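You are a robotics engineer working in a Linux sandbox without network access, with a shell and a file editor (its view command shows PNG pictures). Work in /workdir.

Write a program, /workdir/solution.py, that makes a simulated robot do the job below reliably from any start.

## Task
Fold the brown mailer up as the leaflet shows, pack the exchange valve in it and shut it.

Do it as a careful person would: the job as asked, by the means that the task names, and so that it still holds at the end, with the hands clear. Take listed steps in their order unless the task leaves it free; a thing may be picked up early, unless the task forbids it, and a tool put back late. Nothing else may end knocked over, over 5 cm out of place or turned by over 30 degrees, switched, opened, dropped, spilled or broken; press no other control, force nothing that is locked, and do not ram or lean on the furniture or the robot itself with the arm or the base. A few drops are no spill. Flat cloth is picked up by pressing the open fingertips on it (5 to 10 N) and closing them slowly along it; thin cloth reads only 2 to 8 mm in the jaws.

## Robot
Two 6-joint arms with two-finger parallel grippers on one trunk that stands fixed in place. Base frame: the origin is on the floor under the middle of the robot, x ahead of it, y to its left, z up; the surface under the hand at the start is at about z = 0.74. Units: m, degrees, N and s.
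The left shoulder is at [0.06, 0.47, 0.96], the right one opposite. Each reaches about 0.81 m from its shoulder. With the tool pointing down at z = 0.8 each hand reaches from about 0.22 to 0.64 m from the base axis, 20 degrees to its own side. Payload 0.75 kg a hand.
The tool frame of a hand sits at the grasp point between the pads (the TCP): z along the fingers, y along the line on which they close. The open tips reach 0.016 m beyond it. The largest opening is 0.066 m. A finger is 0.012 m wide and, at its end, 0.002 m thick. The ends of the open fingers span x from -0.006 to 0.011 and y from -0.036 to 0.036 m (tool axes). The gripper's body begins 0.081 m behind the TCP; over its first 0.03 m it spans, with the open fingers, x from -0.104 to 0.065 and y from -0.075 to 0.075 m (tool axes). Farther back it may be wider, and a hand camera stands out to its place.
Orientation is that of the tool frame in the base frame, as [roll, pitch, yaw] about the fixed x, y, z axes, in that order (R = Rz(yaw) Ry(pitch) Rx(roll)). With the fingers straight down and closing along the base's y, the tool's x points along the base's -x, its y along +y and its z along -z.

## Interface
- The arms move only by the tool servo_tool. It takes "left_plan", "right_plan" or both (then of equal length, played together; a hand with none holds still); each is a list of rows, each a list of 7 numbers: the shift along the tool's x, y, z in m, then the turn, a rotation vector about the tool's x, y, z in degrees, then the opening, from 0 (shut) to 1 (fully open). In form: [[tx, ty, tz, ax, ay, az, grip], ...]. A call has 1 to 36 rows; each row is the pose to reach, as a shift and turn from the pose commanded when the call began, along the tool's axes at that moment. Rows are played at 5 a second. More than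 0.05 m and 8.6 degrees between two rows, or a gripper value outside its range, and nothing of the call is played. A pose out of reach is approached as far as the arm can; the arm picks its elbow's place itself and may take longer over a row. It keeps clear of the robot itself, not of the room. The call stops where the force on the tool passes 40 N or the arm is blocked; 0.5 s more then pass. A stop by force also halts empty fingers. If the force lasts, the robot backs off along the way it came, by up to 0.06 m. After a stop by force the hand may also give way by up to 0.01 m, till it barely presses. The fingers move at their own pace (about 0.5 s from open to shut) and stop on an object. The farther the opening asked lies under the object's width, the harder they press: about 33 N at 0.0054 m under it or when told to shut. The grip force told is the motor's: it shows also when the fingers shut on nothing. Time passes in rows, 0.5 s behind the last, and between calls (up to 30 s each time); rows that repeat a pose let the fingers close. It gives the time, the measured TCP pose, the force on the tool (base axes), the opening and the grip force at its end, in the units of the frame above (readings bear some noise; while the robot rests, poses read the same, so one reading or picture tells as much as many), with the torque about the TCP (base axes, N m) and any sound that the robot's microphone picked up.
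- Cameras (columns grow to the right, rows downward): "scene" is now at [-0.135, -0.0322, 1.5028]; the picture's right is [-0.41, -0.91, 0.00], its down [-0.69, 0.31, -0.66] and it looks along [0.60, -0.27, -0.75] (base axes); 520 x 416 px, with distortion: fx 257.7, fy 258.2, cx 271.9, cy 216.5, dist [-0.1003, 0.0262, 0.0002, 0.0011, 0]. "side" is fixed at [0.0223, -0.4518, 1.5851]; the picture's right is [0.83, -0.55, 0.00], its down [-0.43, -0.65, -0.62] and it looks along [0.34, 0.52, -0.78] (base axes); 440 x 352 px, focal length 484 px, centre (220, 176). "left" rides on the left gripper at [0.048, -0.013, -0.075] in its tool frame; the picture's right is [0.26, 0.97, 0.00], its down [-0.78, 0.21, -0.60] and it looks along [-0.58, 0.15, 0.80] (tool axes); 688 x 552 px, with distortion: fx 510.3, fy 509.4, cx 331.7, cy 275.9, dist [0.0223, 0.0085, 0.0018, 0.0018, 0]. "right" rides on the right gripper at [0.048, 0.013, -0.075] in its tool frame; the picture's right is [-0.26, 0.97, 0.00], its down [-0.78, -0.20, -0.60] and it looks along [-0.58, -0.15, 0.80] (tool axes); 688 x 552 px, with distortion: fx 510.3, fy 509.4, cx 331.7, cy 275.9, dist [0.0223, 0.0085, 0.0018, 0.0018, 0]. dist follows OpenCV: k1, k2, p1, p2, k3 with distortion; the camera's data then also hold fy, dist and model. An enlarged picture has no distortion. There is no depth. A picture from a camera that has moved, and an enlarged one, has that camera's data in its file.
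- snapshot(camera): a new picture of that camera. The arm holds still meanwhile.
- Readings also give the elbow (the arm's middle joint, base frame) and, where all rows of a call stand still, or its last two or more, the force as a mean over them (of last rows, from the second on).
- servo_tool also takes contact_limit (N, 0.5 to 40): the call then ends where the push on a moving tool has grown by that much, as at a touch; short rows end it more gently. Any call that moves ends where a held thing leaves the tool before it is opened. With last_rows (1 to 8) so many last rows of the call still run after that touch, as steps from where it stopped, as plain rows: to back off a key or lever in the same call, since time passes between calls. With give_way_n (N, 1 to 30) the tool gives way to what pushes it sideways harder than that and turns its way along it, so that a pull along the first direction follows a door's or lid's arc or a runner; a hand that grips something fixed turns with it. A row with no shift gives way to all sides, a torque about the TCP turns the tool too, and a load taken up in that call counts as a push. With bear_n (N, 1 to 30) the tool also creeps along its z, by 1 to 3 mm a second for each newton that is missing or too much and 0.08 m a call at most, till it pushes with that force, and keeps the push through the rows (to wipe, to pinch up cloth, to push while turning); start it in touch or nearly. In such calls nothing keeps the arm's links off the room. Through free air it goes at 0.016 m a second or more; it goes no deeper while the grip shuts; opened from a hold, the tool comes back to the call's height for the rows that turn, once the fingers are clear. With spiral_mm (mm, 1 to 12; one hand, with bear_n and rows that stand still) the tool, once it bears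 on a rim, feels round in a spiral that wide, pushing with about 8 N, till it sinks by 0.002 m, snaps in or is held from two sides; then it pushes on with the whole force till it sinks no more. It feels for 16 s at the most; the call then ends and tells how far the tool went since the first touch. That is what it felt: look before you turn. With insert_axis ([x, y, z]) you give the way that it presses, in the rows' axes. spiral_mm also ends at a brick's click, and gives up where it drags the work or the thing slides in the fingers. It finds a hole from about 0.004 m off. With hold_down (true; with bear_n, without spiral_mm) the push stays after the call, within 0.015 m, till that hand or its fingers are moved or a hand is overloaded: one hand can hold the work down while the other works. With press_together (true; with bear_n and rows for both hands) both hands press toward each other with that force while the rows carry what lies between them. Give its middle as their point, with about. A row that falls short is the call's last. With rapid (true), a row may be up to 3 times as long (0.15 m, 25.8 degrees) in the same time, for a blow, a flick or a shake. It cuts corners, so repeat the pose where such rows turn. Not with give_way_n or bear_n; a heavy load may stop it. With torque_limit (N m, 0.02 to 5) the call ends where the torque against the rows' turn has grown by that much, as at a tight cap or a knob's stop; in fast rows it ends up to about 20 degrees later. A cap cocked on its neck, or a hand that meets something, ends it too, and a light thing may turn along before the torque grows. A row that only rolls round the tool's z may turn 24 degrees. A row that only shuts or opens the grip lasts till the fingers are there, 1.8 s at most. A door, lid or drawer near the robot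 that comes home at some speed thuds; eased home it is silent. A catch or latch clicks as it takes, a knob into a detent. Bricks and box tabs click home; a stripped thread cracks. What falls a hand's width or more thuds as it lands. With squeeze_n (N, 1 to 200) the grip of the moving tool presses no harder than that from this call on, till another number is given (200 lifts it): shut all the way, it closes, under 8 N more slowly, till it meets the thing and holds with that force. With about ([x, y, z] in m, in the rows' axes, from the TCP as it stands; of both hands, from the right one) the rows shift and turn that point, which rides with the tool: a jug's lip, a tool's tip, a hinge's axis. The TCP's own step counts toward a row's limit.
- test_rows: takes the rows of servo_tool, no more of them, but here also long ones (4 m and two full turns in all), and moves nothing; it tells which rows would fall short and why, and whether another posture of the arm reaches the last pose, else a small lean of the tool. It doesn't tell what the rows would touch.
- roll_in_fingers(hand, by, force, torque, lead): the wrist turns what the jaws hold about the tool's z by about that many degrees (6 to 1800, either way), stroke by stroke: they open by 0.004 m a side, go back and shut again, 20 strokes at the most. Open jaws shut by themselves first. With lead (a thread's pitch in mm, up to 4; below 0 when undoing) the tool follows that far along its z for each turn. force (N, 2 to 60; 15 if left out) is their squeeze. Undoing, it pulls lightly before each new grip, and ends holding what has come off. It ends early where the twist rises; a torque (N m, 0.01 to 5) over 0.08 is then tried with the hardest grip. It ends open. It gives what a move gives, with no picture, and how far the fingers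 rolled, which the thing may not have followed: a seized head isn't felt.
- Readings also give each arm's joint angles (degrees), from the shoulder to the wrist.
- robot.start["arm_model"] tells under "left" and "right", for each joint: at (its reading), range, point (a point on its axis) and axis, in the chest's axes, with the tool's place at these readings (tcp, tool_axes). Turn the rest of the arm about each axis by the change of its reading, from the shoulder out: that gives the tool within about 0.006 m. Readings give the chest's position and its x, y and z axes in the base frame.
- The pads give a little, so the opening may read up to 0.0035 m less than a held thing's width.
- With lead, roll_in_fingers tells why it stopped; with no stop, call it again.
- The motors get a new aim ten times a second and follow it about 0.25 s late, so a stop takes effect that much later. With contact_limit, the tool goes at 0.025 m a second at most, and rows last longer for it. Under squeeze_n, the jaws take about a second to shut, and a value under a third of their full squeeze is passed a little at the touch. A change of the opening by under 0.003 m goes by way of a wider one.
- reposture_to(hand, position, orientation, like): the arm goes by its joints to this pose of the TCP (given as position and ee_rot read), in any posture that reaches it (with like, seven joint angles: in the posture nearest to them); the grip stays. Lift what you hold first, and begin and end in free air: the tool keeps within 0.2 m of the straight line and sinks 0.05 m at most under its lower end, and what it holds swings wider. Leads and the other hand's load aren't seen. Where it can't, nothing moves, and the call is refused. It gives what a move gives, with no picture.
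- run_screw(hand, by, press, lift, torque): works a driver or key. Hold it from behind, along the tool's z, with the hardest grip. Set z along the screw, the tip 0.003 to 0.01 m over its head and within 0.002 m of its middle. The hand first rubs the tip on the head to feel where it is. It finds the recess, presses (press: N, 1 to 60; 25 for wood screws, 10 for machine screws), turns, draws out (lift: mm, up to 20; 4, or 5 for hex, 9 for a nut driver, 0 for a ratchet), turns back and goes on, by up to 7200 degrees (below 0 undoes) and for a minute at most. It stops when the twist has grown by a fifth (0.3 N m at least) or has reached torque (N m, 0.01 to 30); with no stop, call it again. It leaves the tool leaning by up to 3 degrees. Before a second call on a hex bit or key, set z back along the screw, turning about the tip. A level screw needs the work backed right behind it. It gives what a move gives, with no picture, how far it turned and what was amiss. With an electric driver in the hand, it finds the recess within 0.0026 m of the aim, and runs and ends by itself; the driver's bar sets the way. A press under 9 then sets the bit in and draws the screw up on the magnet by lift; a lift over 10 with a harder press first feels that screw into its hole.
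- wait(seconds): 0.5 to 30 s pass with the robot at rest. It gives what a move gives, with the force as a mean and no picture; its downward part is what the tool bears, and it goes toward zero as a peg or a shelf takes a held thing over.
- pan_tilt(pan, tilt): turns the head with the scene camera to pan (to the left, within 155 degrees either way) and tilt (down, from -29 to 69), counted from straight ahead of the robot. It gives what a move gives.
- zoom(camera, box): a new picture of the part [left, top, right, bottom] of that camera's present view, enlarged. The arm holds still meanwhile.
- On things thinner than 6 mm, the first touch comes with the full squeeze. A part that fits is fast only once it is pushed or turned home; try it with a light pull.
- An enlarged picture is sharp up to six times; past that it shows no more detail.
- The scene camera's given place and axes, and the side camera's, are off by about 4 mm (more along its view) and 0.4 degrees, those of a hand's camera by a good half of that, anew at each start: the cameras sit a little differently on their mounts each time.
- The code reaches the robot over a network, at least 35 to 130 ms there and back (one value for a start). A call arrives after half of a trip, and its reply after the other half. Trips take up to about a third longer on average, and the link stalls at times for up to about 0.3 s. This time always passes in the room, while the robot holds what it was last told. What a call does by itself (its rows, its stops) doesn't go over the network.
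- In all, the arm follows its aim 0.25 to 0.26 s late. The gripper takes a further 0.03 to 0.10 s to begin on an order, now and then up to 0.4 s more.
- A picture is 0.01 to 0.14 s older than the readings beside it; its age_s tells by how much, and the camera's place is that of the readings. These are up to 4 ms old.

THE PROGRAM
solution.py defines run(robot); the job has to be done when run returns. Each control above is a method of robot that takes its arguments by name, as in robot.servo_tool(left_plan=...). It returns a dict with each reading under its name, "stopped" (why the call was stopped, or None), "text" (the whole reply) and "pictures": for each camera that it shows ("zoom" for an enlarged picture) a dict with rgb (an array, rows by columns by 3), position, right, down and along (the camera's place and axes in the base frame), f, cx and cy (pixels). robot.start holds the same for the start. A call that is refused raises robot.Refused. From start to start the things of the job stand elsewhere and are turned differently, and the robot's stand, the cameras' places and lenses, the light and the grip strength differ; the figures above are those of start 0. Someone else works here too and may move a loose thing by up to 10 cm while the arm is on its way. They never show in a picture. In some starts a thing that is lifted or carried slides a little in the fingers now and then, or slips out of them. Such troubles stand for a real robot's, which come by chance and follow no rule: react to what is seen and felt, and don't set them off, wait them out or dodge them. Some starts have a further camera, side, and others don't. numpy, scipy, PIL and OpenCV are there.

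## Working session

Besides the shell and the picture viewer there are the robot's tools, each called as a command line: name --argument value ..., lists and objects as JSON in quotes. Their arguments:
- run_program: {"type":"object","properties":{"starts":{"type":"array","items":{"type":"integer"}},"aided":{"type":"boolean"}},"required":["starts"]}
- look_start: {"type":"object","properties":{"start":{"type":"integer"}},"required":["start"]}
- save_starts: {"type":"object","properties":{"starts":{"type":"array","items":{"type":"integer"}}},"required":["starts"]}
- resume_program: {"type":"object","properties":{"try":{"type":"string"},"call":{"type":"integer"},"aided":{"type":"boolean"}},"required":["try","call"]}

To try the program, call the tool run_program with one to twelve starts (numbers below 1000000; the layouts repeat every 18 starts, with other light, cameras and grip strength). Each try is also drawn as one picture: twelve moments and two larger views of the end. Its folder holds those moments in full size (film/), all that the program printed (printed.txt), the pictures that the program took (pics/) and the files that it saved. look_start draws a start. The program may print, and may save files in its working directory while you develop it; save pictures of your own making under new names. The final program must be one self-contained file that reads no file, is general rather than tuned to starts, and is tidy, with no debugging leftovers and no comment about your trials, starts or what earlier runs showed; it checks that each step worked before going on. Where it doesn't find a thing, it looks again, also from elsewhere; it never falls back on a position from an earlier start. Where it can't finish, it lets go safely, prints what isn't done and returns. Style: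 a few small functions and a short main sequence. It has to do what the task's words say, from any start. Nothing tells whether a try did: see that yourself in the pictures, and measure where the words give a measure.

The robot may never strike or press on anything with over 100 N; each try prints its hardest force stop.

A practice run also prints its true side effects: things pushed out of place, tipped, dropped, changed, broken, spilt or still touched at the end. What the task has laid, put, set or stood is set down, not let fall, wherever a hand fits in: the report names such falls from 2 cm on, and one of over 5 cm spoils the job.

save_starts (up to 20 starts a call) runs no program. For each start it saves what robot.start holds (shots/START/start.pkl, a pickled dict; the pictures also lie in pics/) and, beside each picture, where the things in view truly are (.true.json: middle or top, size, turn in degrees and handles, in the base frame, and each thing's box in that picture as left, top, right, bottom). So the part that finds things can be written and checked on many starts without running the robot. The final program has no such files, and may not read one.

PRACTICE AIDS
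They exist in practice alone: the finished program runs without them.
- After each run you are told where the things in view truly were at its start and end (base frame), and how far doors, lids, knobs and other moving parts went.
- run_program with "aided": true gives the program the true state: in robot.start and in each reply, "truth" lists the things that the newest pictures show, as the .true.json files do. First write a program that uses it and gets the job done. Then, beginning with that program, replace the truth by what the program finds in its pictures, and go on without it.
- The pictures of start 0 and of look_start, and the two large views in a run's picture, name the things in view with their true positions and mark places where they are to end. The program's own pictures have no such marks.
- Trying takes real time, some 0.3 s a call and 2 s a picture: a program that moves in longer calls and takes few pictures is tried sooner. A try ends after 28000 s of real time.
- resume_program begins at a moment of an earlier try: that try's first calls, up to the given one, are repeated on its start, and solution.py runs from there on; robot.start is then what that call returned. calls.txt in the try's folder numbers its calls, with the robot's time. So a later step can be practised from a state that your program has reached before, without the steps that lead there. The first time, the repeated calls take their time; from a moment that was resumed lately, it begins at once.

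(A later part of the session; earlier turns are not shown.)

run_program --starts '[37,39,40,41,46,49,51,53]' --aided true

```text
start 37: the program ran to its end; ended at 953 s after 313 calls; force stops 0; side effects: none; picture: runs/074_start37/film.png
truly, at the start (base frame, m): brown mailer middle [0.265, 0.113, 0.741], turned -101.0 degrees; exchange valve middle [0.387, -0.107, 0.763], turned -39.0 degrees; brown mailer inside top [0.269, 0.112, 0.743], turned -101.0 degrees; brown mailer left lid wing middle [0.459, 0.184, 0.741], turned to 0.0 degrees (shut 90.0, open 0.0); brown mailer left back ear middle [0.374, 0.214, 0.741], turned to 0.0 degrees (shut 90.0, open 0.0); brown mailer left inner wall middle [0.303, 0.301, 0.741], turned to 0.0 degrees (shut 90.0, open 0.0); brown mailer left wall top middle [0.297, 0.269, 0.741], turned to 0.0 degrees (shut 90.0, open 0.0); brown mailer left outer wall middle [0.29, 0.238, 0.741], turned to -0.0 degrees (shut 90.0, open 0.0); brown mailer right back ear middle [0.326, -0.023, 0.741], turned to 0.0 degrees (shut 90.0, open 0.0); brown mailer right outer wall middle [0.24, -0.012, 0.741], turned to -0.0 degrees (shut 90.0, open 0.0); brown mailer right wall top middle [0.234, -0.044, 0.741], turned to 0.0 degrees (shut 90.0, open 0.0); brown mailer lid middle [0.436, 0.078, 0.741], turned to -0.0 degrees (shut 90.0, open 0.0); brown mailer right inner wall middle [0.227, -0.075, 0.741], turned to 0.0 degrees (shut 90.0, open 0.0); brown mailer back wall middle [0.352, 0.095, 0.741], turned to -0.0 degrees (shut 90.0, open 0.0); brown mailer tuck flap middle [0.517, 0.062, 0.741], turned to -0.0 degrees (shut 90.0, open 0.0); brown mailer right lid wing middle [0.416, -0.028, 0.741], turned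 to 0.0 degrees (shut 90.0, open 0.0)
truly, at the end (base frame, m): brown mailer middle [0.414, 0.0, 0.741], turned -92.0 degrees; exchange valve middle [0.42, -0.001, 0.766], turned -92.0 degrees; brown mailer inside top [0.418, 0.0, 0.743], turned -92.0 degrees; brown mailer left wall top middle [0.417, 0.095, 0.8], turned to 88.3 degrees (shut 90.0, open 0.0); brown mailer right wall top middle [0.411, -0.095, 0.8], turned to 86.5 degrees (shut 90.0, open 0.0); brown mailer left outer wall middle [0.417, 0.098, 0.771], turned to 89.5 degrees (shut 90.0, open 0.0); brown mailer right outer wall middle [0.411, -0.099, 0.771], turned to 89.5 degrees (shut 90.0, open 0.0); brown mailer left front ear middle [0.384, 0.096, 0.77], turned to 89.5 degrees (shut 90.0, open 0.0); brown mailer left inner wall middle [0.417, 0.091, 0.771], turned to 91.0 degrees (shut 90.0, open 0.0); brown mailer right front ear middle [0.378, -0.094, 0.77], turned to 89.5 degrees (shut 90.0, open 0.0); brown mailer left lid wing middle [0.417, 0.086, 0.776], turned to 91.4 degrees (shut 90.0, open 0.0); brown mailer right inner wall middle [0.411, -0.092, 0.771], turned to 92.8 degrees (shut 90.0, open 0.0); brown mailer right lid wing middle [0.412, -0.087, 0.776], turned to 91.7 degrees (shut 90.0, open 0.0); brown mailer left back ear middle [0.45, 0.094, 0.769], turned to 89.5 degrees (shut 90.0, open 0.0); brown mailer right back ear middle [0.443, -0.096, 0.769], turned to 89.5 degrees (shut 90.0, open 0.0); brown mailer lid middle [0.415, 0.0, 0.797], turned to 91.3 degrees (shut 90.0, open 0.0)
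truly, parts that move: brown mailer left lid wing turns from 90 (shut) to 0 (open) degrees: 0 at the start, -16.2 to 155.7 on the way, 91.4 at the end; brown mailer left back ear turns from 90 (shut) to 0 (open) degrees: 0 at the start, -57.9 to 150.9 on the way, 89.5 at the end; brown mailer left inner wall turns from 90 (shut) to 0 (open) degrees: 0 at the start, 0 to 108 on the way, 91 at the end; brown mailer left wall top turns from 90 (shut) to 0 (open) degrees: 0 at the start, -0.2 to 98.9 on the way, 88.3 at the end; brown mailer left outer wall turns from 90 (shut) to 0 (open) degrees: -0 at the start, -0.1 to 90.6 on the way, 89.5 at the end; brown mailer right back ear turns from 90 (shut) to 0 (open) degrees: 0 at the start, -57.9 to 152.8 on the way, 89.5 at the end; brown mailer right outer wall turns from 90 (shut) to 0 (open) degrees: -0 at the start, -0 to 90.5 on the way, 89.5 at the end; brown mailer right wall top turns from 90 (shut) to 0 (open) degrees: 0 at the start, -1.5 to 98.9 on the way, 86.5 at the end
ALL DONE

start 39: the program ran to its end; ended at 1013 s after 339 calls; force stops 0; side effects: none; picture: runs/074_start39/film.png
truly, at the start (base frame, m): brown mailer middle [0.3, 0.086, 0.741], turned -120.0 degrees; exchange valve middle [0.3, -0.204, 0.763], turned -70.0 degrees; brown mailer inside top [0.304, 0.084, 0.743], turned -120.0 degrees; brown mailer left inner wall middle [0.395, 0.253, 0.741], turned to 0.0 degrees (shut 90.0, open 0.0); brown mailer left wall top middle [0.379, 0.225, 0.741], turned to 0.0 degrees (shut 90.0, open 0.0); brown mailer left outer wall middle [0.363, 0.197, 0.741], turned to -0.0 degrees (shut 90.0, open 0.0); brown mailer left back ear middle [0.435, 0.149, 0.741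], turned to 0.0 degrees (shut 90.0, open 0.0); brown mailer right back ear middle [0.316, -0.062, 0.741], turned to 0.0 degrees (shut 90.0, open 0.0); brown mailer right lid wing middle [0.399, -0.095, 0.741], turned to 0.0 degrees (shut 90.0, open 0.0); brown mailer left front ear middle [0.285, 0.234, 0.741], turned to -0.0 degrees (shut 90.0, open 0.0); brown mailer left lid wing middle [0.506, 0.094, 0.741], turned to 0.0 degrees (shut 90.0, open 0.0); brown mailer right inner wall middle [0.205, -0.08, 0.741], turned to 0.0 degrees (shut 90.0, open 0.0); brown mailer right wall top middle [0.221, -0.053, 0.741], turned to 0.0 degrees (shut 90.0, open 0.0); brown mailer right outer wall middle [0.237, -0.024, 0.741], turned to -0.0 degrees (shut 90.0, open 0.0); brown mailer back wall middle [0.377, 0.043, 0.741], turned to -0.0 degrees (shut 90.0, open 0.0); brown mailer lid middle [0.452, 0.0, 0.741], turned to -0.0 degrees (shut 90.0, open 0.0)
truly, at the end (base frame, m): brown mailer middle [0.402, -0.007, 0.741], turned -92.0 degrees; exchange valve middle [0.409, -0.007, 0.766], turned -93.0 degrees; brown mailer inside top [0.406, -0.007, 0.743], turned -92.0 degrees; brown mailer left wall top middle [0.405, 0.089, 0.8], turned to 87.6 degrees (shut 90.0, open 0.0); brown mailer right wall top middle [0.399, -0.102, 0.8], turned to 86.9 degrees (shut 90.0, open 0.0); brown mailer left outer wall middle [0.405, 0.092, 0.771], turned to 89.5 degrees (shut 90.0, open 0.0); brown mailer left front ear middle [0.372, 0.09, 0.77], turned to 89.5 degrees (shut 90.0, open 0.0); brown mailer right outer wall middle [0.398, -0.105, 0.771], turned to 89.5 degrees (shut 90.0, open 0.0); brown mailer left inner wall middle [0.405, 0.085, 0.771], turned to 91.6 degrees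 (shut 90.0, open 0.0); brown mailer left lid wing middle [0.405, 0.081, 0.776], turned to 89.0 degrees (shut 90.0, open 0.0); brown mailer right front ear middle [0.365, -0.101, 0.77], turned to 89.5 degrees (shut 90.0, open 0.0); brown mailer right inner wall middle [0.399, -0.098, 0.771], turned to 92.4 degrees (shut 90.0, open 0.0); brown mailer left back ear middle [0.438, 0.087, 0.769], turned to 89.5 degrees (shut 90.0, open 0.0); brown mailer right lid wing middle [0.399, -0.093, 0.776], turned to 91.2 degrees (shut 90.0, open 0.0); brown mailer right back ear middle [0.431, -0.103, 0.769], turned to 89.5 degrees (shut 90.0, open 0.0); brown mailer lid middle [0.402, -0.007, 0.797], turned to 91.3 degrees (shut 90.0, open 0.0)
truly, parts that move: brown mailer left inner wall turns from 90 (shut) to 0 (open) degrees: 0 at the start, 0 to 96.8 on the way, 91.6 at the end; brown mailer left wall top turns from 90 (shut) to 0 (open) degrees: 0 at the start, -0.1 to 99.2 on the way, 87.6 at the end; brown mailer left outer wall turns from 90 (shut) to 0 (open) degrees: -0 at the start, -0 to 90.6 on the way, 89.5 at the end; brown mailer left back ear turns from 90 (shut) to 0 (open) degrees: 0 at the start, -61.4 to 151.7 on the way, 89.5 at the end; brown mailer right back ear turns from 90 (shut) to 0 (open) degrees: 0 at the start, -61.4 to 155.3 on the way, 89.5 at the end; brown mailer right lid wing turns from 90 (shut) to 0 (open) degrees: 0 at the start, 0 to 159 on the way, 91.2 at the end; brown mailer left front ear turns from 90 (shut) to 0 (open) degrees: -0 at the start, -30.6 to 148.7 on the way, 89.5 at the end; brown mailer left lid wing turns from 90 (shut) to 0 (open) degrees: 0 at the start, -16.9 to 155 on the way, 89 at the end
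set the valve aside: a hand has lost its hold
ALL DONE

start 40: the program ran to its end; ended at 989 s after 328 calls; force stops 0; side effects: none; picture: runs/074_start40/film.png
truly, at the start (base frame, m): brown mailer middle [0.32, 0.021, 0.741], turned -83.0 degrees; exchange valve middle [0.491, -0.175, 0.763], turned 6.0 degrees; brown mailer inside top [0.324, 0.021, 0.743], turned -83.0 degrees; brown mailer left back ear middle [0.393, 0.151, 0.741], turned to 0.0 degrees (shut 90.0, open 0.0); brown mailer left outer wall middle [0.306, 0.148, 0.741], turned to -0.0 degrees (shut 90.0, open 0.0); brown mailer left wall top middle [0.302, 0.18, 0.741], turned to 0.0 degrees (shut 90.0, open 0.0); brown mailer left lid wing middle [0.483, 0.148, 0.741], turned to 0.0 degrees (shut 90.0, open 0.0); brown mailer left inner wall middle [0.299, 0.211, 0.741], turned to 0.0 degrees (shut 90.0, open 0.0); brown mailer back wall middle [0.408, 0.031, 0.741], turned to -0.0 degrees (shut 90.0, open 0.0); brown mailer lid middle [0.494, 0.041, 0.741], turned to -0.0 degrees (shut 90.0, open 0.0); brown mailer left front ear middle [0.221, 0.131, 0.741], turned to -0.0 degrees (shut 90.0, open 0.0); brown mailer right inner wall middle [0.342, -0.17, 0.741], turned to 0.0 degrees (shut 90.0, open 0.0); brown mailer right wall top middle [0.339, -0.138, 0.741], turned to 0.0 degrees (shut 90.0, open 0.0); brown mailer right outer wall middle [0.335, -0.106, 0.741], turned to -0.0 degrees (shut 90.0, open 0.0); brown mailer front wall middle [0.233, 0.011, 0.741], turned to 0.0 degrees (shut 90.0, open 0.0); brown mailer right back ear middle [0.42, -0.09, 0.741], turned to 0.0 degrees (shut 90.0, open 0.0)
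truly, at the end (base frame, m): brown mailer middle [0.394, -0.001, 0.741], turned -89.0 degrees; exchange valve middle [0.398, 0.0, 0.766], turned -90.0 degrees; brown mailer inside top [0.398, -0.001, 0.743], turned -89.0 degrees; brown mailer left wall top middle [0.393, 0.094, 0.8], turned to 86.0 degrees (shut 90.0, open 0.0); brown mailer right wall top middle [0.395, -0.097, 0.8], turned to 87.0 degrees (shut 90.0, open 0.0); brown mailer left outer wall middle [0.392, 0.097, 0.771], turned to 89.5 degrees (shut 90.0, open 0.0); brown mailer left front ear middle [0.358, 0.093, 0.771], turned to 89.5 degrees (shut 90.0, open 0.0); brown mailer right outer wall middle [0.395, -0.1, 0.771], turned to 89.5 degrees (shut 90.0, open 0.0); brown mailer left inner wall middle [0.393, 0.09, 0.771], turned to 93.2 degrees (shut 90.0, open 0.0); brown mailer left lid wing middle [0.393, 0.085, 0.776], turned to 91.8 degrees (shut 90.0, open 0.0); brown mailer right front ear middle [0.361, -0.097, 0.771], turned to 89.5 degrees (shut 90.0, open 0.0); brown mailer right inner wall middle [0.395, -0.093, 0.771], turned to 92.3 degrees (shut 90.0, open 0.0); brown mailer right lid wing middle [0.395, -0.088, 0.776], turned to 91.6 degrees (shut 90.0, open 0.0); brown mailer left back ear middle [0.425, 0.094, 0.769], turned to 89.5 degrees (shut 90.0, open 0.0); brown mailer right back ear middle [0.428, -0.096, 0.769], turned to 89.5 degrees (shut 90.0, open 0.0); brown mailer lid middle [0.394, -0.001, 0.797], turned to 91.2 degrees (shut 90.0, open 0.0)
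truly, parts that move: brown mailer left back ear turns from 90 (shut) to 0 (open) degrees: 0 at the start, -54.9 to 151.3 on the way, 89.5 at the end; brown mailer left outer wall turns from 90 (shut) to 0 (open) degrees: -0 at the start, -0 to 90.5 on the way, 89.5 at the end; brown mailer left wall top turns from 90 (shut) to 0 (open) degrees: 0 at the start, 0 to 99.2 on the way, 86 at the end; brown mailer left lid wing turns from 90 (shut) to 0 (open) degrees: 0 at the start, -16.1 to 156.7 on the way, 91.8 at the end; brown mailer left inner wall turns from 90 (shut) to 0 (open) degrees: 0 at the start, 0 to 107.3 on the way, 93.2 at the end; brown mailer back wall turns from 90 (shut) to 0 (open) degrees: -0 at the start, -0 to 155.1 on the way, 91.3 at the end; brown mailer lid turns from 90 (shut) to 0 (open) degrees: -0 at the start, -3.5 to 91.2 on the way, 91.2 at the end; brown mailer left front ear turns from 90 (shut) to 0 (open) degrees: -0 at the start, -36.1 to 151.5 on the way, 89.5 at the end
set the valve aside: a hand has lost its hold
ALL DONE

start 41: the program ran to its end; ended at 965 s after 318 calls; force stops 0; side effects: none; picture: runs/074_start41/film.png
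truly, at the start (base frame, m): brown mailer middle [0.29, 0.057, 0.741], turned -82.0 degrees; exchange valve middle [0.504, -0.209, 0.763], turned 159.0 degrees; brown mailer inside top [0.294, 0.058, 0.743], turned -82.0 degrees; brown mailer back wall middle [0.377, 0.07, 0.741], turned to -0.0 degrees (shut 90.0, open 0.0); brown mailer left back ear middle [0.359, 0.189, 0.741], turned to 0.0 degrees (shut 90.0, open 0.0); brown mailer left outer wall middle [0.272, 0.183, 0.741], turned to -0.0 degrees (shut 90.0, open 0.0); brown mailer left wall top middle [0.267, 0.215, 0.741], turned to 0.0 degrees (shut 90.0, open 0.0); brown mailer lid middle [0.463, 0.082, 0.741], turned to -0.0 degrees (shut 90.0, open 0.0); brown mailer left lid wing middle [0.448, 0.189, 0.741], turned to 0.0 degrees (shut 90.0, open 0.0); brown mailer front wall middle [0.203, 0.045, 0.741], turned to 0.0 degrees (shut 90.0, open 0.0); brown mailer left inner wall middle [0.263, 0.247, 0.741], turned to 0.0 degrees (shut 90.0, open 0.0); brown mailer left front ear middle [0.187, 0.164, 0.741], turned to -0.0 degrees (shut 90.0, open 0.0); brown mailer right back ear middle [0.393, -0.05, 0.741], turned to 0.0 degrees (shut 90.0, open 0.0); brown mailer right outer wall middle [0.308, -0.069, 0.741], turned to -0.0 degrees (shut 90.0, open 0.0); brown mailer right lid wing middle [0.48, -0.025, 0.741], turned to 0.0 degrees (shut 90.0, open 0.0); brown mailer tuck flap middle [0.545, 0.094, 0.741], turned to -0.0 degrees (shut 90.0, open 0.0)
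truly, at the end (base frame, m): brown mailer middle [0.406, -0.002, 0.741], turned -91.0 degrees; exchange valve middle [0.41, -0.001, 0.766], turned 90.0 degrees; brown mailer inside top [0.41, -0.003, 0.743], turned -91.0 degrees; brown mailer left wall top middle [0.408, 0.093, 0.8], turned to 90.4 degrees (shut 90.0, open 0.0); brown mailer right wall top middle [0.403, -0.098, 0.8], turned to 86.8 degrees (shut 90.0, open 0.0); brown mailer left outer wall middle [0.408, 0.096, 0.771], turned to 89.5 degrees (shut 90.0, open 0.0); brown mailer left front ear middle [0.375, 0.093, 0.77], turned to 89.5 degrees (shut 90.0, open 0.0); brown mailer right outer wall middle [0.403, -0.101, 0.771], turned to 89.5 degrees (shut 90.0, open 0.0); brown mailer left inner wall middle [0.408, 0.089, 0.771], turned to 88.9 degrees (shut 90.0, open 0.0); brown mailer left lid wing middle [0.408, 0.084, 0.776], turned to 91.4 degrees (shut 90.0, open 0.0); brown mailer right front ear middle [0.37, -0.097, 0.77], turned to 89.5 degrees (shut 90.0, open 0.0); brown mailer right inner wall middle [0.404, -0.094, 0.771], turned to 92.5 degrees (shut 90.0, open 0.0); brown mailer right lid wing middle [0.404, -0.089, 0.776], turned to 92.3 degrees (shut 90.0, open 0.0); brown mailer left back ear middle [0.441, 0.092, 0.769], turned to 89.5 degrees (shut 90.0, open 0.0); brown mailer right back ear middle [0.436, -0.098, 0.769], turned to 89.5 degrees (shut 90.0, open 0.0); brown mailer lid middle [0.406, -0.002, 0.797], turned to 91.1 degrees (shut 90.0, open 0.0)
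truly, parts that move: brown mailer back wall turns from 90 (shut) to 0 (open) degrees: -0 at the start, -0 to 154.6 on the way, 91.3 at the end; brown mailer left back ear turns from 90 (shut) to 0 (open) degrees: 0 at the start, -53.4 to 150.9 on the way, 89.5 at the end; brown mailer left outer wall turns from 90 (shut) to 0 (open) degrees: -0 at the start, -0 to 90.5 on the way, 89.5 at the end; brown mailer left wall top turns from 90 (shut) to 0 (open) degrees: 0 at the start, 0 to 99.1 on the way, 90.4 at the end; brown mailer lid turns from 90 (shut) to 0 (open) degrees: -0 at the start, -3.3 to 91.1 on the way, 91.1 at the end; brown mailer left lid wing turns from 90 (shut) to 0 (open) degrees: 0 at the start, -16.2 to 154.8 on the way, 91.4 at the end; brown mailer front wall turns from 90 (shut) to 0 (open) degrees: 0 at the start, 0 to 148.3 on the way, 89 at the end; brown mailer left inner wall turns from 90 (shut) to 0 (open) degrees: 0 at the start, 0 to 107.4 on the way, 88.9 at the end
ALL DONE

start 46: the program ran to its end; ended at 1023 s after 328 calls; force stops 0; side effects: none; picture: runs/074_start46/film.png
truly, at the start (base frame, m): brown mailer middle [0.323, -0.024, 0.741], turned -101.0 degrees; exchange valve middle [0.446, -0.252, 0.763], turned 21.0 degrees; brown mailer inside top [0.327, -0.025, 0.743], turned -101.0 degrees; brown mailer left outer wall middle [0.348, 0.101, 0.741], turned to -0.0 degrees (shut 90.0, open 0.0); brown mailer left wall top middle [0.354, 0.133, 0.741], turned to 0.0 degrees (shut 90.0, open 0.0); brown mailer left inner wall middle [0.36, 0.164, 0.741], turned to 0.0 degrees (shut 90.0, open 0.0); brown mailer left front ear middle [0.262, 0.112, 0.741], turned to -0.0 degrees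 (shut 90.0, open 0.0); brown mailer left back ear middle [0.432, 0.078, 0.741], turned to 0.0 degrees (shut 90.0, open 0.0); brown mailer front wall middle [0.237, -0.007, 0.741], turned to 0.0 degrees (shut 90.0, open 0.0); brown mailer back wall middle [0.409, -0.041, 0.741], turned to -0.0 degrees (shut 90.0, open 0.0); brown mailer left lid wing middle [0.516, 0.048, 0.741], turned to 0.0 degrees (shut 90.0, open 0.0); brown mailer lid middle [0.494, -0.058, 0.741], turned to -0.0 degrees (shut 90.0, open 0.0); brown mailer right inner wall middle [0.285, -0.212, 0.741], turned to 0.0 degrees (shut 90.0, open 0.0); brown mailer right back ear middle [0.384, -0.16, 0.741], turned to 0.0 degrees (shut 90.0, open 0.0); brown mailer right wall top middle [0.291, -0.181, 0.741], turned to 0.0 degrees (shut 90.0, open 0.0); brown mailer right outer wall middle [0.298, -0.149, 0.741], turned to -0.0 degrees (shut 90.0, open 0.0)
truly, at the end (base frame, m): brown mailer middle [0.415, 0.005, 0.741], turned -91.0 degrees; exchange valve middle [0.421, 0.009, 0.766], turned 88.0 degrees; brown mailer inside top [0.419, 0.005, 0.743], turned -91.0 degrees; brown mailer left wall top middle [0.416, 0.1, 0.8], turned to 87.9 degrees (shut 90.0, open 0.0); brown mailer right wall top middle [0.413, -0.09, 0.8], turned to 86.7 degrees (shut 90.0, open 0.0); brown mailer left outer wall middle [0.416, 0.104, 0.771], turned to 89.5 degrees (shut 90.0, open 0.0); brown mailer left front ear middle [0.383, 0.101, 0.77], turned to 89.5 degrees (shut 90.0, open 0.0); brown mailer right outer wall middle [0.413, -0.093, 0.771], turned to 89.5 degrees (shut 90.0, open 0.0); brown mailer left inner wall middle [0.416, 0.097, 0.771], turned to 91.4 degrees (shut 90.0, open 0.0); brown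 mailer left lid wing middle [0.416, 0.092, 0.776], turned to 91.6 degrees (shut 90.0, open 0.0); brown mailer right front ear middle [0.38, -0.089, 0.77], turned to 89.5 degrees (shut 90.0, open 0.0); brown mailer right inner wall middle [0.413, -0.086, 0.771], turned to 92.6 degrees (shut 90.0, open 0.0); brown mailer right lid wing middle [0.414, -0.081, 0.776], turned to 93.2 degrees (shut 90.0, open 0.0); brown mailer left back ear middle [0.449, 0.1, 0.769], turned to 89.5 degrees (shut 90.0, open 0.0); brown mailer right back ear middle [0.446, -0.09, 0.769], turned to 89.5 degrees (shut 90.0, open 0.0); brown mailer lid middle [0.415, 0.005, 0.797], turned to 91.2 degrees (shut 90.0, open 0.0)
truly, parts that move: brown mailer left outer wall turns from 90 (shut) to 0 (open) degrees: -0 at the start, -0 to 90.5 on the way, 89.5 at the end; brown mailer left wall top turns from 90 (shut) to 0 (open) degrees: 0 at the start, -0.1 to 99.1 on the way, 87.9 at the end; brown mailer left inner wall turns from 90 (shut) to 0 (open) degrees: 0 at the start, 0 to 105.4 on the way, 91.4 at the end; brown mailer left front ear turns from 90 (shut) to 0 (open) degrees: -0 at the start, -30.9 to 152.1 on the way, 89.5 at the end; brown mailer left back ear turns from 90 (shut) to 0 (open) degrees: 0 at the start, -51.8 to 153.2 on the way, 89.5 at the end; brown mailer front wall turns from 90 (shut) to 0 (open) degrees: 0 at the start, 0 to 149.1 on the way, 89 at the end; brown mailer back wall turns from 90 (shut) to 0 (open) degrees: -0 at the start, -0 to 154.2 on the way, 91.3 at the end; brown mailer left lid wing turns from 90 (shut) to 0 (open) degrees: 0 at the start, -15.1 to 155 on the way, 91.6 at the end
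ALL DONE

start 49: the program ran to its end; ended at 1063 s after 340 calls; force stops 0; side effects: none; picture: runs/074_start49/film.png
truly, at the start (base frame, m): brown mailer middle [0.303, 0.164, 0.741], turned -111.0 degrees; exchange valve middle [0.426, -0.125, 0.763], turned -109.0 degrees; brown mailer inside top [0.307, 0.162, 0.743], turned -111.0 degrees; brown mailer left outer wall middle [0.35, 0.282, 0.741], turned to -0.0 degrees (shut 90.0, open 0.0); brown mailer left wall top middle [0.361, 0.313, 0.741], turned to 0.0 degrees (shut 90.0, open 0.0); brown mailer left back ear middle [0.428, 0.245, 0.741], turned to 0.0 degrees (shut 90.0, open 0.0); brown mailer left inner wall middle [0.373, 0.342, 0.741], turned to 0.0 degrees (shut 90.0, open 0.0); brown mailer left front ear middle [0.266, 0.308, 0.741], turned to -0.0 degrees (shut 90.0, open 0.0); brown mailer left lid wing middle [0.506, 0.201, 0.741], turned to 0.0 degrees (shut 90.0, open 0.0); brown mailer back wall middle [0.385, 0.132, 0.741], turned to -0.0 degrees (shut 90.0, open 0.0); brown mailer right inner wall middle [0.234, -0.015, 0.741], turned to 0.0 degrees (shut 90.0, open 0.0); brown mailer right wall top middle [0.245, 0.015, 0.741], turned to 0.0 degrees (shut 90.0, open 0.0); brown mailer right back ear middle [0.34, 0.019, 0.741], turned to 0.0 degrees (shut 90.0, open 0.0); brown mailer right outer wall middle [0.257, 0.045, 0.741], turned to -0.0 degrees (shut 90.0, open 0.0); brown mailer front wall middle [0.222, 0.195, 0.741], turned to 0.0 degrees (shut 90.0, open 0.0); brown mailer lid middle [0.466, 0.1, 0.741], turned to -0.0 degrees (shut 90.0, open 0.0)
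truly, at the end (base frame, m): brown mailer middle [0.439, -0.012, 0.741], turned -93.0 degrees; exchange valve middle [0.572, -0.292, 0.763], turned -91.0 degrees; brown mailer inside top [0.443, -0.012, 0.743], turned -93.0 degrees; brown mailer left lid wing middle [0.499, 0.093, 0.858], turned to 3.1 degrees (shut 90.0, open 0.0); brown mailer right lid wing middle [0.491, -0.123, 0.858], turned to -1.1 degrees (shut 90.0, open 0.0); brown mailer right wall top middle [0.433, -0.15, 0.788], turned to 25.9 degrees (shut 90.0, open 0.0); brown mailer right inner wall middle [0.434, -0.125, 0.804], turned to 79.6 degrees (shut 90.0, open 0.0); brown mailer left wall top middle [0.443, 0.083, 0.8], turned to 88.0 degrees (shut 90.0, open 0.0); brown mailer right outer wall middle [0.433, -0.13, 0.763], turned to 48.5 degrees (shut 90.0, open 0.0); brown mailer left outer wall middle [0.443, 0.086, 0.771], turned to 89.5 degrees (shut 90.0, open 0.0); brown mailer left front ear middle [0.411, 0.084, 0.769], turned to 89.5 degrees (shut 90.0, open 0.0); brown mailer left inner wall middle [0.443, 0.079, 0.771], turned to 91.2 degrees (shut 90.0, open 0.0); brown mailer left back ear middle [0.475, 0.081, 0.769], turned to 89.5 degrees (shut 90.0, open 0.0); brown mailer right front ear middle [0.402, -0.105, 0.769], turned to 90.4 degrees (shut 90.0, open 0.0); brown mailer right back ear middle [0.467, -0.108, 0.769], turned to 90.2 degrees (shut 90.0, open 0.0); leaflet middle [0.716, 0.275, 0.873], turned -93.0 degrees
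truly, parts that move: brown mailer left outer wall turns from 90 (shut) to 0 (open) degrees: -0 at the start, -0 to 90.6 on the way, 89.5 at the end; brown mailer left wall top turns from 90 (shut) to 0 (open) degrees: 0 at the start, -0.1 to 98.6 on the way, 88 at the end; brown mailer left back ear turns from 90 (shut) to 0 (open) degrees: 0 at the start, -63.3 to 154.7 on the way, 89.5 at the end; brown mailer left inner wall turns from 90 (shut) to 0 (open) degrees: 0 at the start, 0 to 109.3 on the way, 91.2 at the end; brown mailer left front ear turns from 90 (shut) to 0 (open) degrees: -0 at the start, -50.8 to 151.4 on the way, 89.5 at the end; brown mailer left lid wing turns from 90 (shut) to 0 (open) degrees: 0 at the start, -15.8 to 65.6 on the way, 3.1 at the end; brown mailer back wall turns from 90 (shut) to 0 (open) degrees: -0 at the start, -0 to 157.6 on the way, 91.3 at the end; brown mailer right inner wall turns from 90 (shut) to 0 (open) degrees: 0 at the start, -0.1 to 123.6 on the way, 79.6 at the end
Not finished: could not roll the right side into its slots

start 51: the program ran to its end; ended at 1047 s after 349 calls; force stops 0; side effects: none; picture: runs/074_start51/film.png
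truly, at the start (base frame, m): brown mailer middle [0.295, 0.089, 0.741], turned -109.0 degrees; exchange valve middle [0.386, -0.307, 0.763], turned 80.0 degrees; brown mailer inside top [0.299, 0.087, 0.743], turned -109.0 degrees; brown mailer back wall middle [0.378, 0.06, 0.741], turned to -0.0 degrees (shut 90.0, open 0.0); brown mailer left outer wall middle [0.336, 0.209, 0.741], turned to -0.0 degrees (shut 90.0, open 0.0); brown mailer left back ear middle [0.416, 0.175, 0.741], turned to 0.0 degrees (shut 90.0, open 0.0); brown mailer front wall middle [0.212, 0.117, 0.741], turned to 0.0 degrees (shut 90.0, open 0.0); brown mailer left wall top middle [0.346, 0.24, 0.741], turned to 0.0 degrees (shut 90.0, open 0.0); brown mailer lid middle [0.46, 0.033, 0.741], turned to -0.0 degrees (shut 90.0, open 0.0); brown mailer right back ear middle [0.338, -0.054, 0.741], turned to 0.0 degrees (shut 90.0, open 0.0); brown mailer right outer wall middle [0.254, -0.032, 0.741], turned to -0.0 degrees (shut 90.0, open 0.0); brown mailer left front ear middle [0.251, 0.231, 0.741], turned to -0.0 degrees (shut 90.0, open 0.0); brown mailer left lid wing middle [0.496, 0.135, 0.741], turned to 0.0 degrees (shut 90.0, open 0.0); brown mailer left inner wall middle [0.356, 0.27, 0.741], turned to 0.0 degrees (shut 90.0, open 0.0); brown mailer right inner wall middle [0.234, -0.093, 0.741], turned to 0.0 degrees (shut 90.0, open 0.0); brown mailer right wall top middle [0.244, -0.063, 0.741], turned to 0.0 degrees (shut 90.0, open 0.0)
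truly, at the end (base frame, m): brown mailer middle [0.408, -0.004, 0.741], turned -90.0 degrees; exchange valve middle [0.413, -0.002, 0.766], turned 90.0 degrees; brown mailer inside top [0.412, -0.004, 0.743], turned -90.0 degrees; brown mailer left wall top middle [0.408, 0.091, 0.8], turned to 89.3 degrees (shut 90.0, open 0.0); brown mailer right wall top middle [0.408, -0.1, 0.8], turned to 86.0 degrees (shut 90.0, open 0.0); brown mailer left outer wall middle [0.408, 0.094, 0.771], turned to 89.5 degrees (shut 90.0, open 0.0); brown mailer left front ear middle [0.375, 0.091, 0.77], turned to 89.5 degrees (shut 90.0, open 0.0); brown mailer right outer wall middle [0.408, -0.103, 0.771], turned to 89.5 degrees (shut 90.0, open 0.0); brown mailer left inner wall middle [0.408, 0.087, 0.771], turned to 90.0 degrees (shut 90.0, open 0.0); brown mailer left lid wing middle [0.408, 0.082, 0.776], turned to 92.0 degrees (shut 90.0, open 0.0); brown mailer right front ear middle [0.375, -0.099, 0.77], turned to 89.5 degrees (shut 90.0, open 0.0); brown mailer right inner wall middle [0.408, -0.096, 0.771], turned to 93.2 degrees (shut 90.0, open 0.0); brown mailer left back ear middle [0.441, 0.091, 0.769], turned to 89.5 degrees (shut 90.0, open 0.0); brown mailer right lid wing middle [0.409, -0.091, 0.776], turned to 91.9 degrees (shut 90.0, open 0.0); brown mailer right back ear middle [0.441, -0.099, 0.769], turned to 89.5 degrees (shut 90.0, open 0.0); brown mailer lid middle [0.409, -0.004, 0.797], turned to 91.2 degrees (shut 90.0, open 0.0)
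truly, parts that move: brown mailer back wall turns from 90 (shut) to 0 (open) degrees: -0 at the start, -0 to 155.9 on the way, 91.3 at the end; brown mailer left outer wall turns from 90 (shut) to 0 (open) degrees: -0 at the start, -0 to 90.5 on the way, 89.5 at the end; brown mailer left back ear turns from 90 (shut) to 0 (open) degrees: 0 at the start, -57.8 to 152 on the way, 89.5 at the end; brown mailer front wall turns from 90 (shut) to 0 (open) degrees: 0 at the start, 0 to 149.6 on the way, 89 at the end; brown mailer left wall top turns from 90 (shut) to 0 (open) degrees: 0 at the start, -0.1 to 98.9 on the way, 89.3 at the end; brown mailer lid turns from 90 (shut) to 0 (open) degrees: -0 at the start, -4.4 to 91.2 on the way, 91.2 at the end; brown mailer right back ear turns from 90 (shut) to 0 (open) degrees: 0 at the start, -57.8 to 153.5 on the way, 89.5 at the end; brown mailer right outer wall turns from 90 (shut) to 0 (open) degrees: -0 at the start, -0 to 90.6 on the way, 89.5 at the end
set the valve aside: the right hand has missed its grip
set the valve aside: a hand has lost its hold
ALL DONE

start 53: the program ran to its end; ended at 1049 s after 335 calls; force stops 0; side effects: none; picture: runs/074_start53/film.png
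truly, at the start (base frame, m): brown mailer middle [0.281, 0.025, 0.741], turned -84.0 degrees; exchange valve middle [0.452, -0.28, 0.763], turned -82.0 degrees; brown mailer inside top [0.285, 0.026, 0.743], turned -84.0 degrees; brown mailer back wall middle [0.369, 0.034, 0.741], turned to -0.0 degrees (shut 90.0, open 0.0); brown mailer left back ear middle [0.355, 0.155, 0.741], turned to 0.0 degrees (shut 90.0, open 0.0); brown mailer lid middle [0.454, 0.043, 0.741], turned to -0.0 degrees (shut 90.0, open 0.0); brown mailer left outer wall middle [0.268, 0.152, 0.741], turned to -0.0 degrees (shut 90.0, open 0.0); brown mailer left lid wing middle [0.444, 0.151, 0.741], turned to 0.0 degrees (shut 90.0, open 0.0); brown mailer left wall top middle [0.264, 0.184, 0.741], turned to 0.0 degrees (shut 90.0, open 0.0); brown mailer right back ear middle [0.38, -0.086, 0.741], turned to 0.0 degrees (shut 90.0, open 0.0); brown mailer front wall middle [0.194, 0.016, 0.741], turned to 0.0 degrees (shut 90.0, open 0.0); brown mailer left inner wall middle [0.261, 0.216, 0.741], turned to 0.0 degrees (shut 90.0, open 0.0); brown mailer right lid wing middle [0.467, -0.064, 0.741], turned to 0.0 degrees (shut 90.0, open 0.0); brown mailer right outer wall middle [0.294, -0.102, 0.741], turned to -0.0 degrees (shut 90.0, open 0.0); brown mailer left front ear middle [0.182, 0.137, 0.741], turned to -0.0 degrees (shut 90.0, open 0.0); brown mailer tuck flap middle [0.537, 0.052, 0.741], turned to -0.0 degrees (shut 90.0, open 0.0)
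truly, at the end (base frame, m): brown mailer middle [0.414, 0.0, 0.741], turned -92.0 degrees; exchange valve middle [0.421, 0.001, 0.766], turned -93.0 degrees; brown mailer inside top [0.418, 0.0, 0.743], turned -92.0 degrees; brown mailer left wall top middle [0.417, 0.095, 0.8], turned to 88.5 degrees (shut 90.0, open 0.0); brown mailer right wall top middle [0.411, -0.095, 0.8], turned to 86.2 degrees (shut 90.0, open 0.0); brown mailer left outer wall middle [0.418, 0.098, 0.771], turned to 89.5 degrees (shut 90.0, open 0.0); brown mailer left front ear middle [0.384, 0.096, 0.77], turned to 89.5 degrees (shut 90.0, open 0.0); brown mailer right outer wall middle [0.411, -0.099, 0.771], turned to 89.5 degrees (shut 90.0, open 0.0); brown mailer left inner wall middle [0.417, 0.091, 0.771], turned to 90.7 degrees (shut 90.0, open 0.0); brown mailer left lid wing middle [0.417, 0.086, 0.776], turned to 91.8 degrees (shut 90.0, open 0.0); brown mailer right front ear middle [0.378, -0.094, 0.77], turned to 89.5 degrees (shut 90.0, open 0.0); brown mailer left back ear middle [0.45, 0.094, 0.769], turned to 89.5 degrees (shut 90.0, open 0.0); brown mailer right inner wall middle [0.412, -0.092, 0.771], turned to 93.0 degrees (shut 90.0, open 0.0); brown mailer right lid wing middle [0.412, -0.086, 0.776], turned to 92.6 degrees (shut 90.0, open 0.0); brown mailer right back ear middle [0.444, -0.096, 0.769], turned to 89.5 degrees (shut 90.0, open 0.0); brown mailer lid middle [0.415, 0.0, 0.797], turned to 91.1 degrees (shut 90.0, open 0.0)
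truly, parts that move: brown mailer back wall turns from 90 (shut) to 0 (open) degrees: -0 at the start, -0 to 154.5 on the way, 91.3 at the end; brown mailer left back ear turns from 90 (shut) to 0 (open) degrees: 0 at the start, -52.9 to 154.1 on the way, 89.5 at the end; brown mailer lid turns from 90 (shut) to 0 (open) degrees: -0 at the start, -2.5 to 91.1 on the way, 91.1 at the end; brown mailer left outer wall turns from 90 (shut) to 0 (open) degrees: -0 at the start, -0 to 90.5 on the way, 89.5 at the end; brown mailer left lid wing turns from 90 (shut) to 0 (open) degrees: 0 at the start, -15.3 to 160 on the way, 91.8 at the end; brown mailer left wall top turns from 90 (shut) to 0 (open) degrees: 0 at the start, 0 to 99.1 on the way, 88.5 at the end; brown mailer right back ear turns from 90 (shut) to 0 (open) degrees: 0 at the start, -52.9 to 152.1 on the way, 89.5 at the end; brown mailer front wall turns from 90 (shut) to 0 (open) degrees: 0 at the start, 0 to 149.9 on the way, 89 at the end
ALL DONE
```

```bash
cd /workdir && cp -r p p_old6 && cut -c1-190 runs/074_start49/log.txt | sed -n '/right ears in/,$p' | head -75
```

```text
done: fold the right ears in
173 push off[-0.9,0.4,0.2]  |l err[0,-1,1] F[-12,-5,6] w41.1 |r err[0,-1,-2] F[11,-3,23] w0.0
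174 lifted o0 t3 i13 tab x220.1 z17.8 f79 b83 ears 89 91 w40.2 tips[-111,-8,113] F[-3,-3,1] off[0.0,2.4,-1.1] 
177 LOOK [421,4,-93] q0.99 {Lfe-4 Lbe-4 Rbe-4} off[-0.7,0.6,0.2] Lt=3 Li=13
182 push off[-1.7,0.5,0.0] Lt=4 |l err[19,-11,1] F[-1,-3,1] w40.3 |r err[-1,0,-1] F[10,-4,20] w0.0
183 lifted o62 t11 i24 tab x121.7 z117.8 f79 b83 ears 89 91 w40.4 tips[-113,-7,113] F[-4,-4,0] off[-1.7,0.5,0.0] 
186 LOOK [421,5,-93] q0.98 {Lt+11 Li-10} off[-0.2,-0.4,0.0] Lo=29 Li=16
191 squared o28 t6 i16 tab x193.8 z77.4 f92 b86 ears 89 91 w0.0 tips[-290,-15,199] F[-1,-4,0] off[-0.3,1.6,-0.9] UNSEEN
193 outer up o90 t11 i24 tab x62.0 z114.3 f92 b86 ears 90 91 w0.0 tips[-77,-28,99] F[-3,-4,0] off[-0.3,1.6,-0.9] 
194 arc o90 t98 i16 tab x37.6 z35.1 f91 b86 ears 90 92 w0.0 tips[-80,-28,59] F[-3,-5,14] off[-0.3,1.6,-0.9] 
196 bar o91 t99 i16 tab x37.5 z33.3 f91 b87 ears 92 92 w0.0 tips[-79,-28,59] F[-6,-5,24] off[-0.4,2.6,-0.9] 
199 LOOK [424,6,-94] q0.97 {Lbe+7 Lo+7 Lt-53 Li+49} off[-1.0,0.4,-0.2] front~91 back~87 Lo=52 Lt=58
203 up o87 t73 i18 tab x36.0 z64.0 f91 b87 ears 89 91 w65.6 tips[-92,-33,59] F[-4,-4,2] off[-1.0,0.4,-0.0] 
204 pinch o90 t70 i107 tab x88.3 z2.8 f91 b87 ears 90 90 w10.7 tips[-94,-30,24] F[5,0,1] off[-1.0,0.4,0.2] 
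206 slid o90 t69 i109 tab x90.7 z2.7 f91 b87 ears 90 90 w9.7 tips[-95,-30,24] F[-1,-1,20] off[-1.0,0.4,-0.0] 
207 slid o90 t69 i109 tab x90.7 z2.7 f91 b87 ears 90 90 w9.9 tips[-95,-30,17] F[1,-1,21] off[-1.0,0.4,-0.0] 
208 slid o90 t69 i109 tab x90.8 z2.7 f91 b87 ears 90 90 w9.8 tips[-95,-30,14] F[1,-1,20] off[-1.0,0.4,-0.0] 
   [209 heard: click, click]
209 rocked o90 t80 i100 tab x92.2 z1.4 f91 b87 ears 90 90 w9.2 tips[-96,-30,12] F[-5,-4,11] off[-1.0,0.4,-0.0] 
210 open o90 t80 i99 tab x91.0 z1.4 f91 b87 ears 90 90 w20.3 tips[-95,-31,13] F[4,4,-3] off[-1.0,0.4,-0.0] 
211 pressed o90 t88 i92 tab x92.1 z0.5 f91 b87 ears 90 90 w0.4 tips[-88,-24,64] F[1,0,30] off[-2.0,0.3,-0.0] 
214 LOOK [425,7,-95] q0.95 {Lfe+4 Lbe+7 Lt+8 Li-7} off[-0.6,0.2,-0.2] Lbe=90 Lo=90 Lt=88 Li=91
done: roll the left side into its slots
219 push off[1.3,1.3,0.0]  |l err[1,1,1] F[-12,-3,22] w0.4 |r err[1,1,0] F[11,-2,8] w40.4
220 lifted o0 t-2 i0 tab x222.3 z0.6 f91 b87 ears 93 91 w39.8 tips[110,-7,112] F[1,-1,2] off[-0.8,3.2,1.5] UNSEEN
223 LOOK [429,7,-93] q0.96 {Lfe+4 Lbe+7 Lt+8 Li-7 Rfe-5 Rt+9 Ri-9} off[-1.1,0.7,-0.1] Rt=-2 Ri=18
228 push off[1.9,1.9,-0.1]  |l err[2,2,1] F[-9,-2,21] w0.4 |r err[-3,0,1] F[5,0,3] w40.1
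229 lifted o62 t6 i30 tab x119.4 z117.7 f91 b87 ears 93 91 w40.1 tips[112,-6,111] F[2,-3,1] off[1.9,1.9,-0.0] 
232 LOOK [430,4,-93] q0.96 {Lfe+4 Lbe+7 Lt+8 Li-8 Rt+10 Ri-11} off[-1.0,0.8,-0.0] Ro=29 Rt=1 Ri=20
237 squared o28 t1 i20 tab x194.0 z77.2 f91 b87 ears 93 91 w0.2 tips[291,-14,200] F[-1,1,-1] off[1.0,1.9,0.3] UNSEEN
239 outer up o89 t6 i29 tab x65.2 z115.2 f91 b87 ears 93 91 w0.2 tips[78,-28,101] F[2,-2,1] off[1.0,1.9,0.2] 
240 arc o90 t54 i66 tab x41.4 z33.3 f91 b87 ears 93 92 w0.2 tips[76,-31,59] F[1,-5,13] off[1.0,1.9,0.2] 
242 bar o89 t98 i43 tab x54.5 z13.9 f91 b87 ears 90 89 w0.2 tips[76,-31,54] F[1,0,18] off[1.0,1.9,0.2] 
245 LOOK [431,2,-93] q0.95 {Lfe+5 Lbe+7 Lt+9 Li-8 Rbe+5 Rt+17 Ri-20} off[-1.0,0.5,0.1] lid~1 Rfe=90 Rbe=89 Ro=50 Rt=57 Ri=45
249 up o81 t63 i52 tab x45.1 z47.1 f91 b91 ears 90 121 w65.9 tips[92,-30,44] F[4,-3,5] off[-0.0,1.5,-0.1] 
250 pinch o90 t58 i122 tab x92.1 z3.8 f91 b91 ears 90 90 w8.3 tips[95,-27,34] F[0,-1,9] off[1.0,1.6,0.1] 
252 slid o90 t61 i119 tab x92.1 z3.5 f91 b91 ears 90 90 w9.1 tips[96,-26,26] F[1,-1,21] off[1.0,1.6,0.4] 
253 slid o90 t62 i118 tab x92.2 z3.4 f91 b91 ears 90 90 w9.2 tips[96,-26,19] F[-3,1,21] off[1.0,1.6,0.4] 
254 slid o90 t63 i117 tab x92.1 z3.3 f91 b91 ears 90 90 w9.0 tips[96,-27,14] F[-2,1,20] off[1.0,1.6,0.4] 
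255 slid o90 t64 i116 tab x92.2 z3.2 f91 b91 ears 90 90 w9.1 tips[96,-28,11] F[-2,0,22] off[1.0,1.6,0.4] 
256 rocked o90 t69 i111 tab x92.1 z2.6 f91 b91 ears 90 90 w9.2 tips[97,-28,10] F[5,-3,12] off[1.0,1.6,0.4] 
257 open o90 t57 i114 tab x83.2 z4.8 f91 b91 ears 90 90 w19.8 tips[94,-33,11] F[-5,3,-2] off[1.0,1.6,0.4] 
258 pressed o47 t30 i92 tab x81.2 z61.2 f91 b91 ears 90 90 w0.0 tips[90,-25,61] F[0,1,27] off[1.0,1.6,0.4] 
261 LOOK [433,0,-93] q0.95 {Lfe+4 Lbe+6 Lt+9 Li-8 Rfe-7 Rt+8 Ri-7} off[-1.5,0.7,0.1] back~91 Ro=47 Rt=26 Ri=75
265 up o71 t29 i91 tab x57.5 z51.4 f91 b91 ears 96 91 w65.8 tips[93,-28,45] F[5,-3,6] off[-0.5,0.7,-0.1] 
266 pinch o90 t60 i120 tab x92.1 z3.6 f91 b91 ears 90 90 w8.7 tips[96,-32,15] F[-8,4,-4] off[1.5,0.8,-0.2] 
268 slid o90 t60 i120 tab x92.1 z3.6 f91 b91 ears 90 90 w8.7 tips[96,-32,15] F[-3,3,14] off[1.5,0.8,-0.2] 
269 slid o90 t61 i119 tab x92.0 z3.5 f91 b91 ears 90 90 w8.7 tips[96,-32,15] F[0,-1,20] off[1.5,0.8,-0.2] 
270 slid o90 t62 i118 tab x92.2 z3.4 f91 b91 ears 90 90 w8.8 tips[96,-32,13] F[0,-1,20] off[1.5,0.8,-0.2] 
271 rocked o90 t65 i115 tab x92.2 z3.1 f91 b91 ears 90 90 w9.5 tips[97,-32,12] F[9,-6,13] off[1.5,0.8,-0.2] 
272 open o90 t55 i115 tab x82.3 z5.2 f91 b91 ears 90 90 w19.8 tips[94,-33,13] F[-5,3,-3] off[1.5,0.8,-0.2] 
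273 pressed o47 t29 i93 tab x81.3 z61.2 f91 b91 ears 91 91 w0.0 tips[89,-25,61] F[0,1,27] off[1.5,0.8,-0.2] 
276 LOOK [434,-3,-93] q0.97 {Lfe+4 Lbe+6 Lt+9 Li-8 Rfe-9 Rbe-6 Rt+10 Ri-9} off[-1.5,0.6,-0.1] Rfe=92 Rbe=91
280 up o74 t31 i89 tab x55.6 z49.1 f91 b91 ears 94 91 w65.4 tips[94,-29,44] F[5,-3,5] off[-0.5,0.6,0.0] 
281 pinch o90 t59 i121 tab x92.1 z3.7 f91 b91 ears 90 90 w8.6 tips[95,-32,16] F[-8,4,0] off[0.5,0.7,-0.1] 
283 slid o90 t59 i120 tab x92.1 z3.6 f91 b91 ears 90 90 w8.7 tips[95,-32,16] F[-3,2,14] off[0.5,0.7,-0.1] 
284 slid o90 t60 i119 tab x92.1 z3.5 f91 b91 ears 90 90 w8.7 tips[95,-32,16] F[0,-1,21] off[0.5,0.7,-0.1] 
285 slid o90 t61 i118 tab x92.1 z3.4 f91 b91 ears 90 90 w8.7 tips[96,-32,15] F[0,-1,24] off[0.5,0.7,-0.1] 
286 slid o90 t62 i118 tab x92.1 z3.3 f91 b91 ears 90 90 w8.6 tips[96,-32,15] F[1,-2,27] off[0.5,0.7,-0.1] 
287 rocked o90 t65 i115 tab x92.1 z3.0 f91 b91 ears 90 90 w9.2 tips[96,-31,14] F[9,-7,18] off[0.5,0.7,-0.1] 
288 open o90 t55 i115 tab x82.2 z5.2 f91 b91 ears 90 90 w19.5 tips[93,-33,15] F[-4,4,-2] off[0.5,0.7,-0.1] 
289 pressed o49 t29 i93 tab x79.6 z61.1 f91 b91 ears 90 90 w0.1 tips[88,-26,61] F[0,1,26] off[0.5,0.7,-0.1] 
292 LOOK [434,-6,-93] q0.97 {Lfe+5 Lbe+6 Lt+9 Li-8 Rt+7 Ri-6} off[-0.6,-0.3,0.2] Ro=49
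296 up o71 t29 i91 tab x57.7 z51.6 f91 b91 ears 96 92 w65.4 tips[93,-29,46] F[5,-3,7] off[0.4,0.8,0.1] 
297 pinch o90 t55 i123 tab x91.3 z4.0 f91 b91 ears 90 90 w8.5 tips[95,-28,28] F[-3,1,0] off[0.4,0.8,0.3] 
299 slid o90 t60 i120 tab x92.1 z3.6 f91 b91 ears 90 90 w8.8 tips[95,-28,27] F[3,-3,22] off[0.4,0.8,0.3] 
300 slid o90 t61 i118 tab x92.2 z3.4 f91 b91 ears 90 90 w8.9 tips[95,-28,17] F[-4,2,20] off[0.4,0.8,0.3] 
301 slid o90 t62 i118 tab x92.1 z3.3 f91 b91 ears 90 90 w8.9 tips[95,-29,13] F[-3,1,20] off[0.4,0.8,0.3] 
302 rocked o90 t66 i114 tab x92.1 z3.0 f91 b91 ears 90 90 w8.9 tips[96,-29,12] F[3,-2,10] off[0.4,0.8,0.3] 
303 open o90 t52 i117 tab x82.1 z5.4 f91 b91 ears 90 90 w20.6 tips[93,-33,12] F[-4,2,-2] off[0.3,1.8,0.3] 
304 pressed o48 t28 i95 tab x80.6 z61.2 f91 b91 ears 90 90 w0.0 tips[89,-25,61] F[-1,2,26] off[0.3,1.8,0.2] 
307 LOOK [436,-8,-93] q0.97 {Lfe+4 Lbe+6 Lt+9 Li-9 Rt+9 Ri-8} off[-0.7,0.3,-0.1] Rt=24 Ri=79
311 up o73 t26 i95 tab x56.7 z50.1 f91 b91 ears 99 91 w65.4 tips[94,-28,44] F[6,-3,7] off[-0.7,0.3,0.0] 
312 pinch o90 t54 i124 tab x90.6 z4.2 f91 b91 ears 90 90 w8.7 tips[95,-27,35] F[0,0,10] off[0.3,1.3,0.2] 
314 slid o90 t59 i120 tab x92.1 z3.6 f91 b91 ears 90 90 w9.3 tips[95,-27,31] F[3,-3,26] off[0.3,1.3,0.2] 
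```

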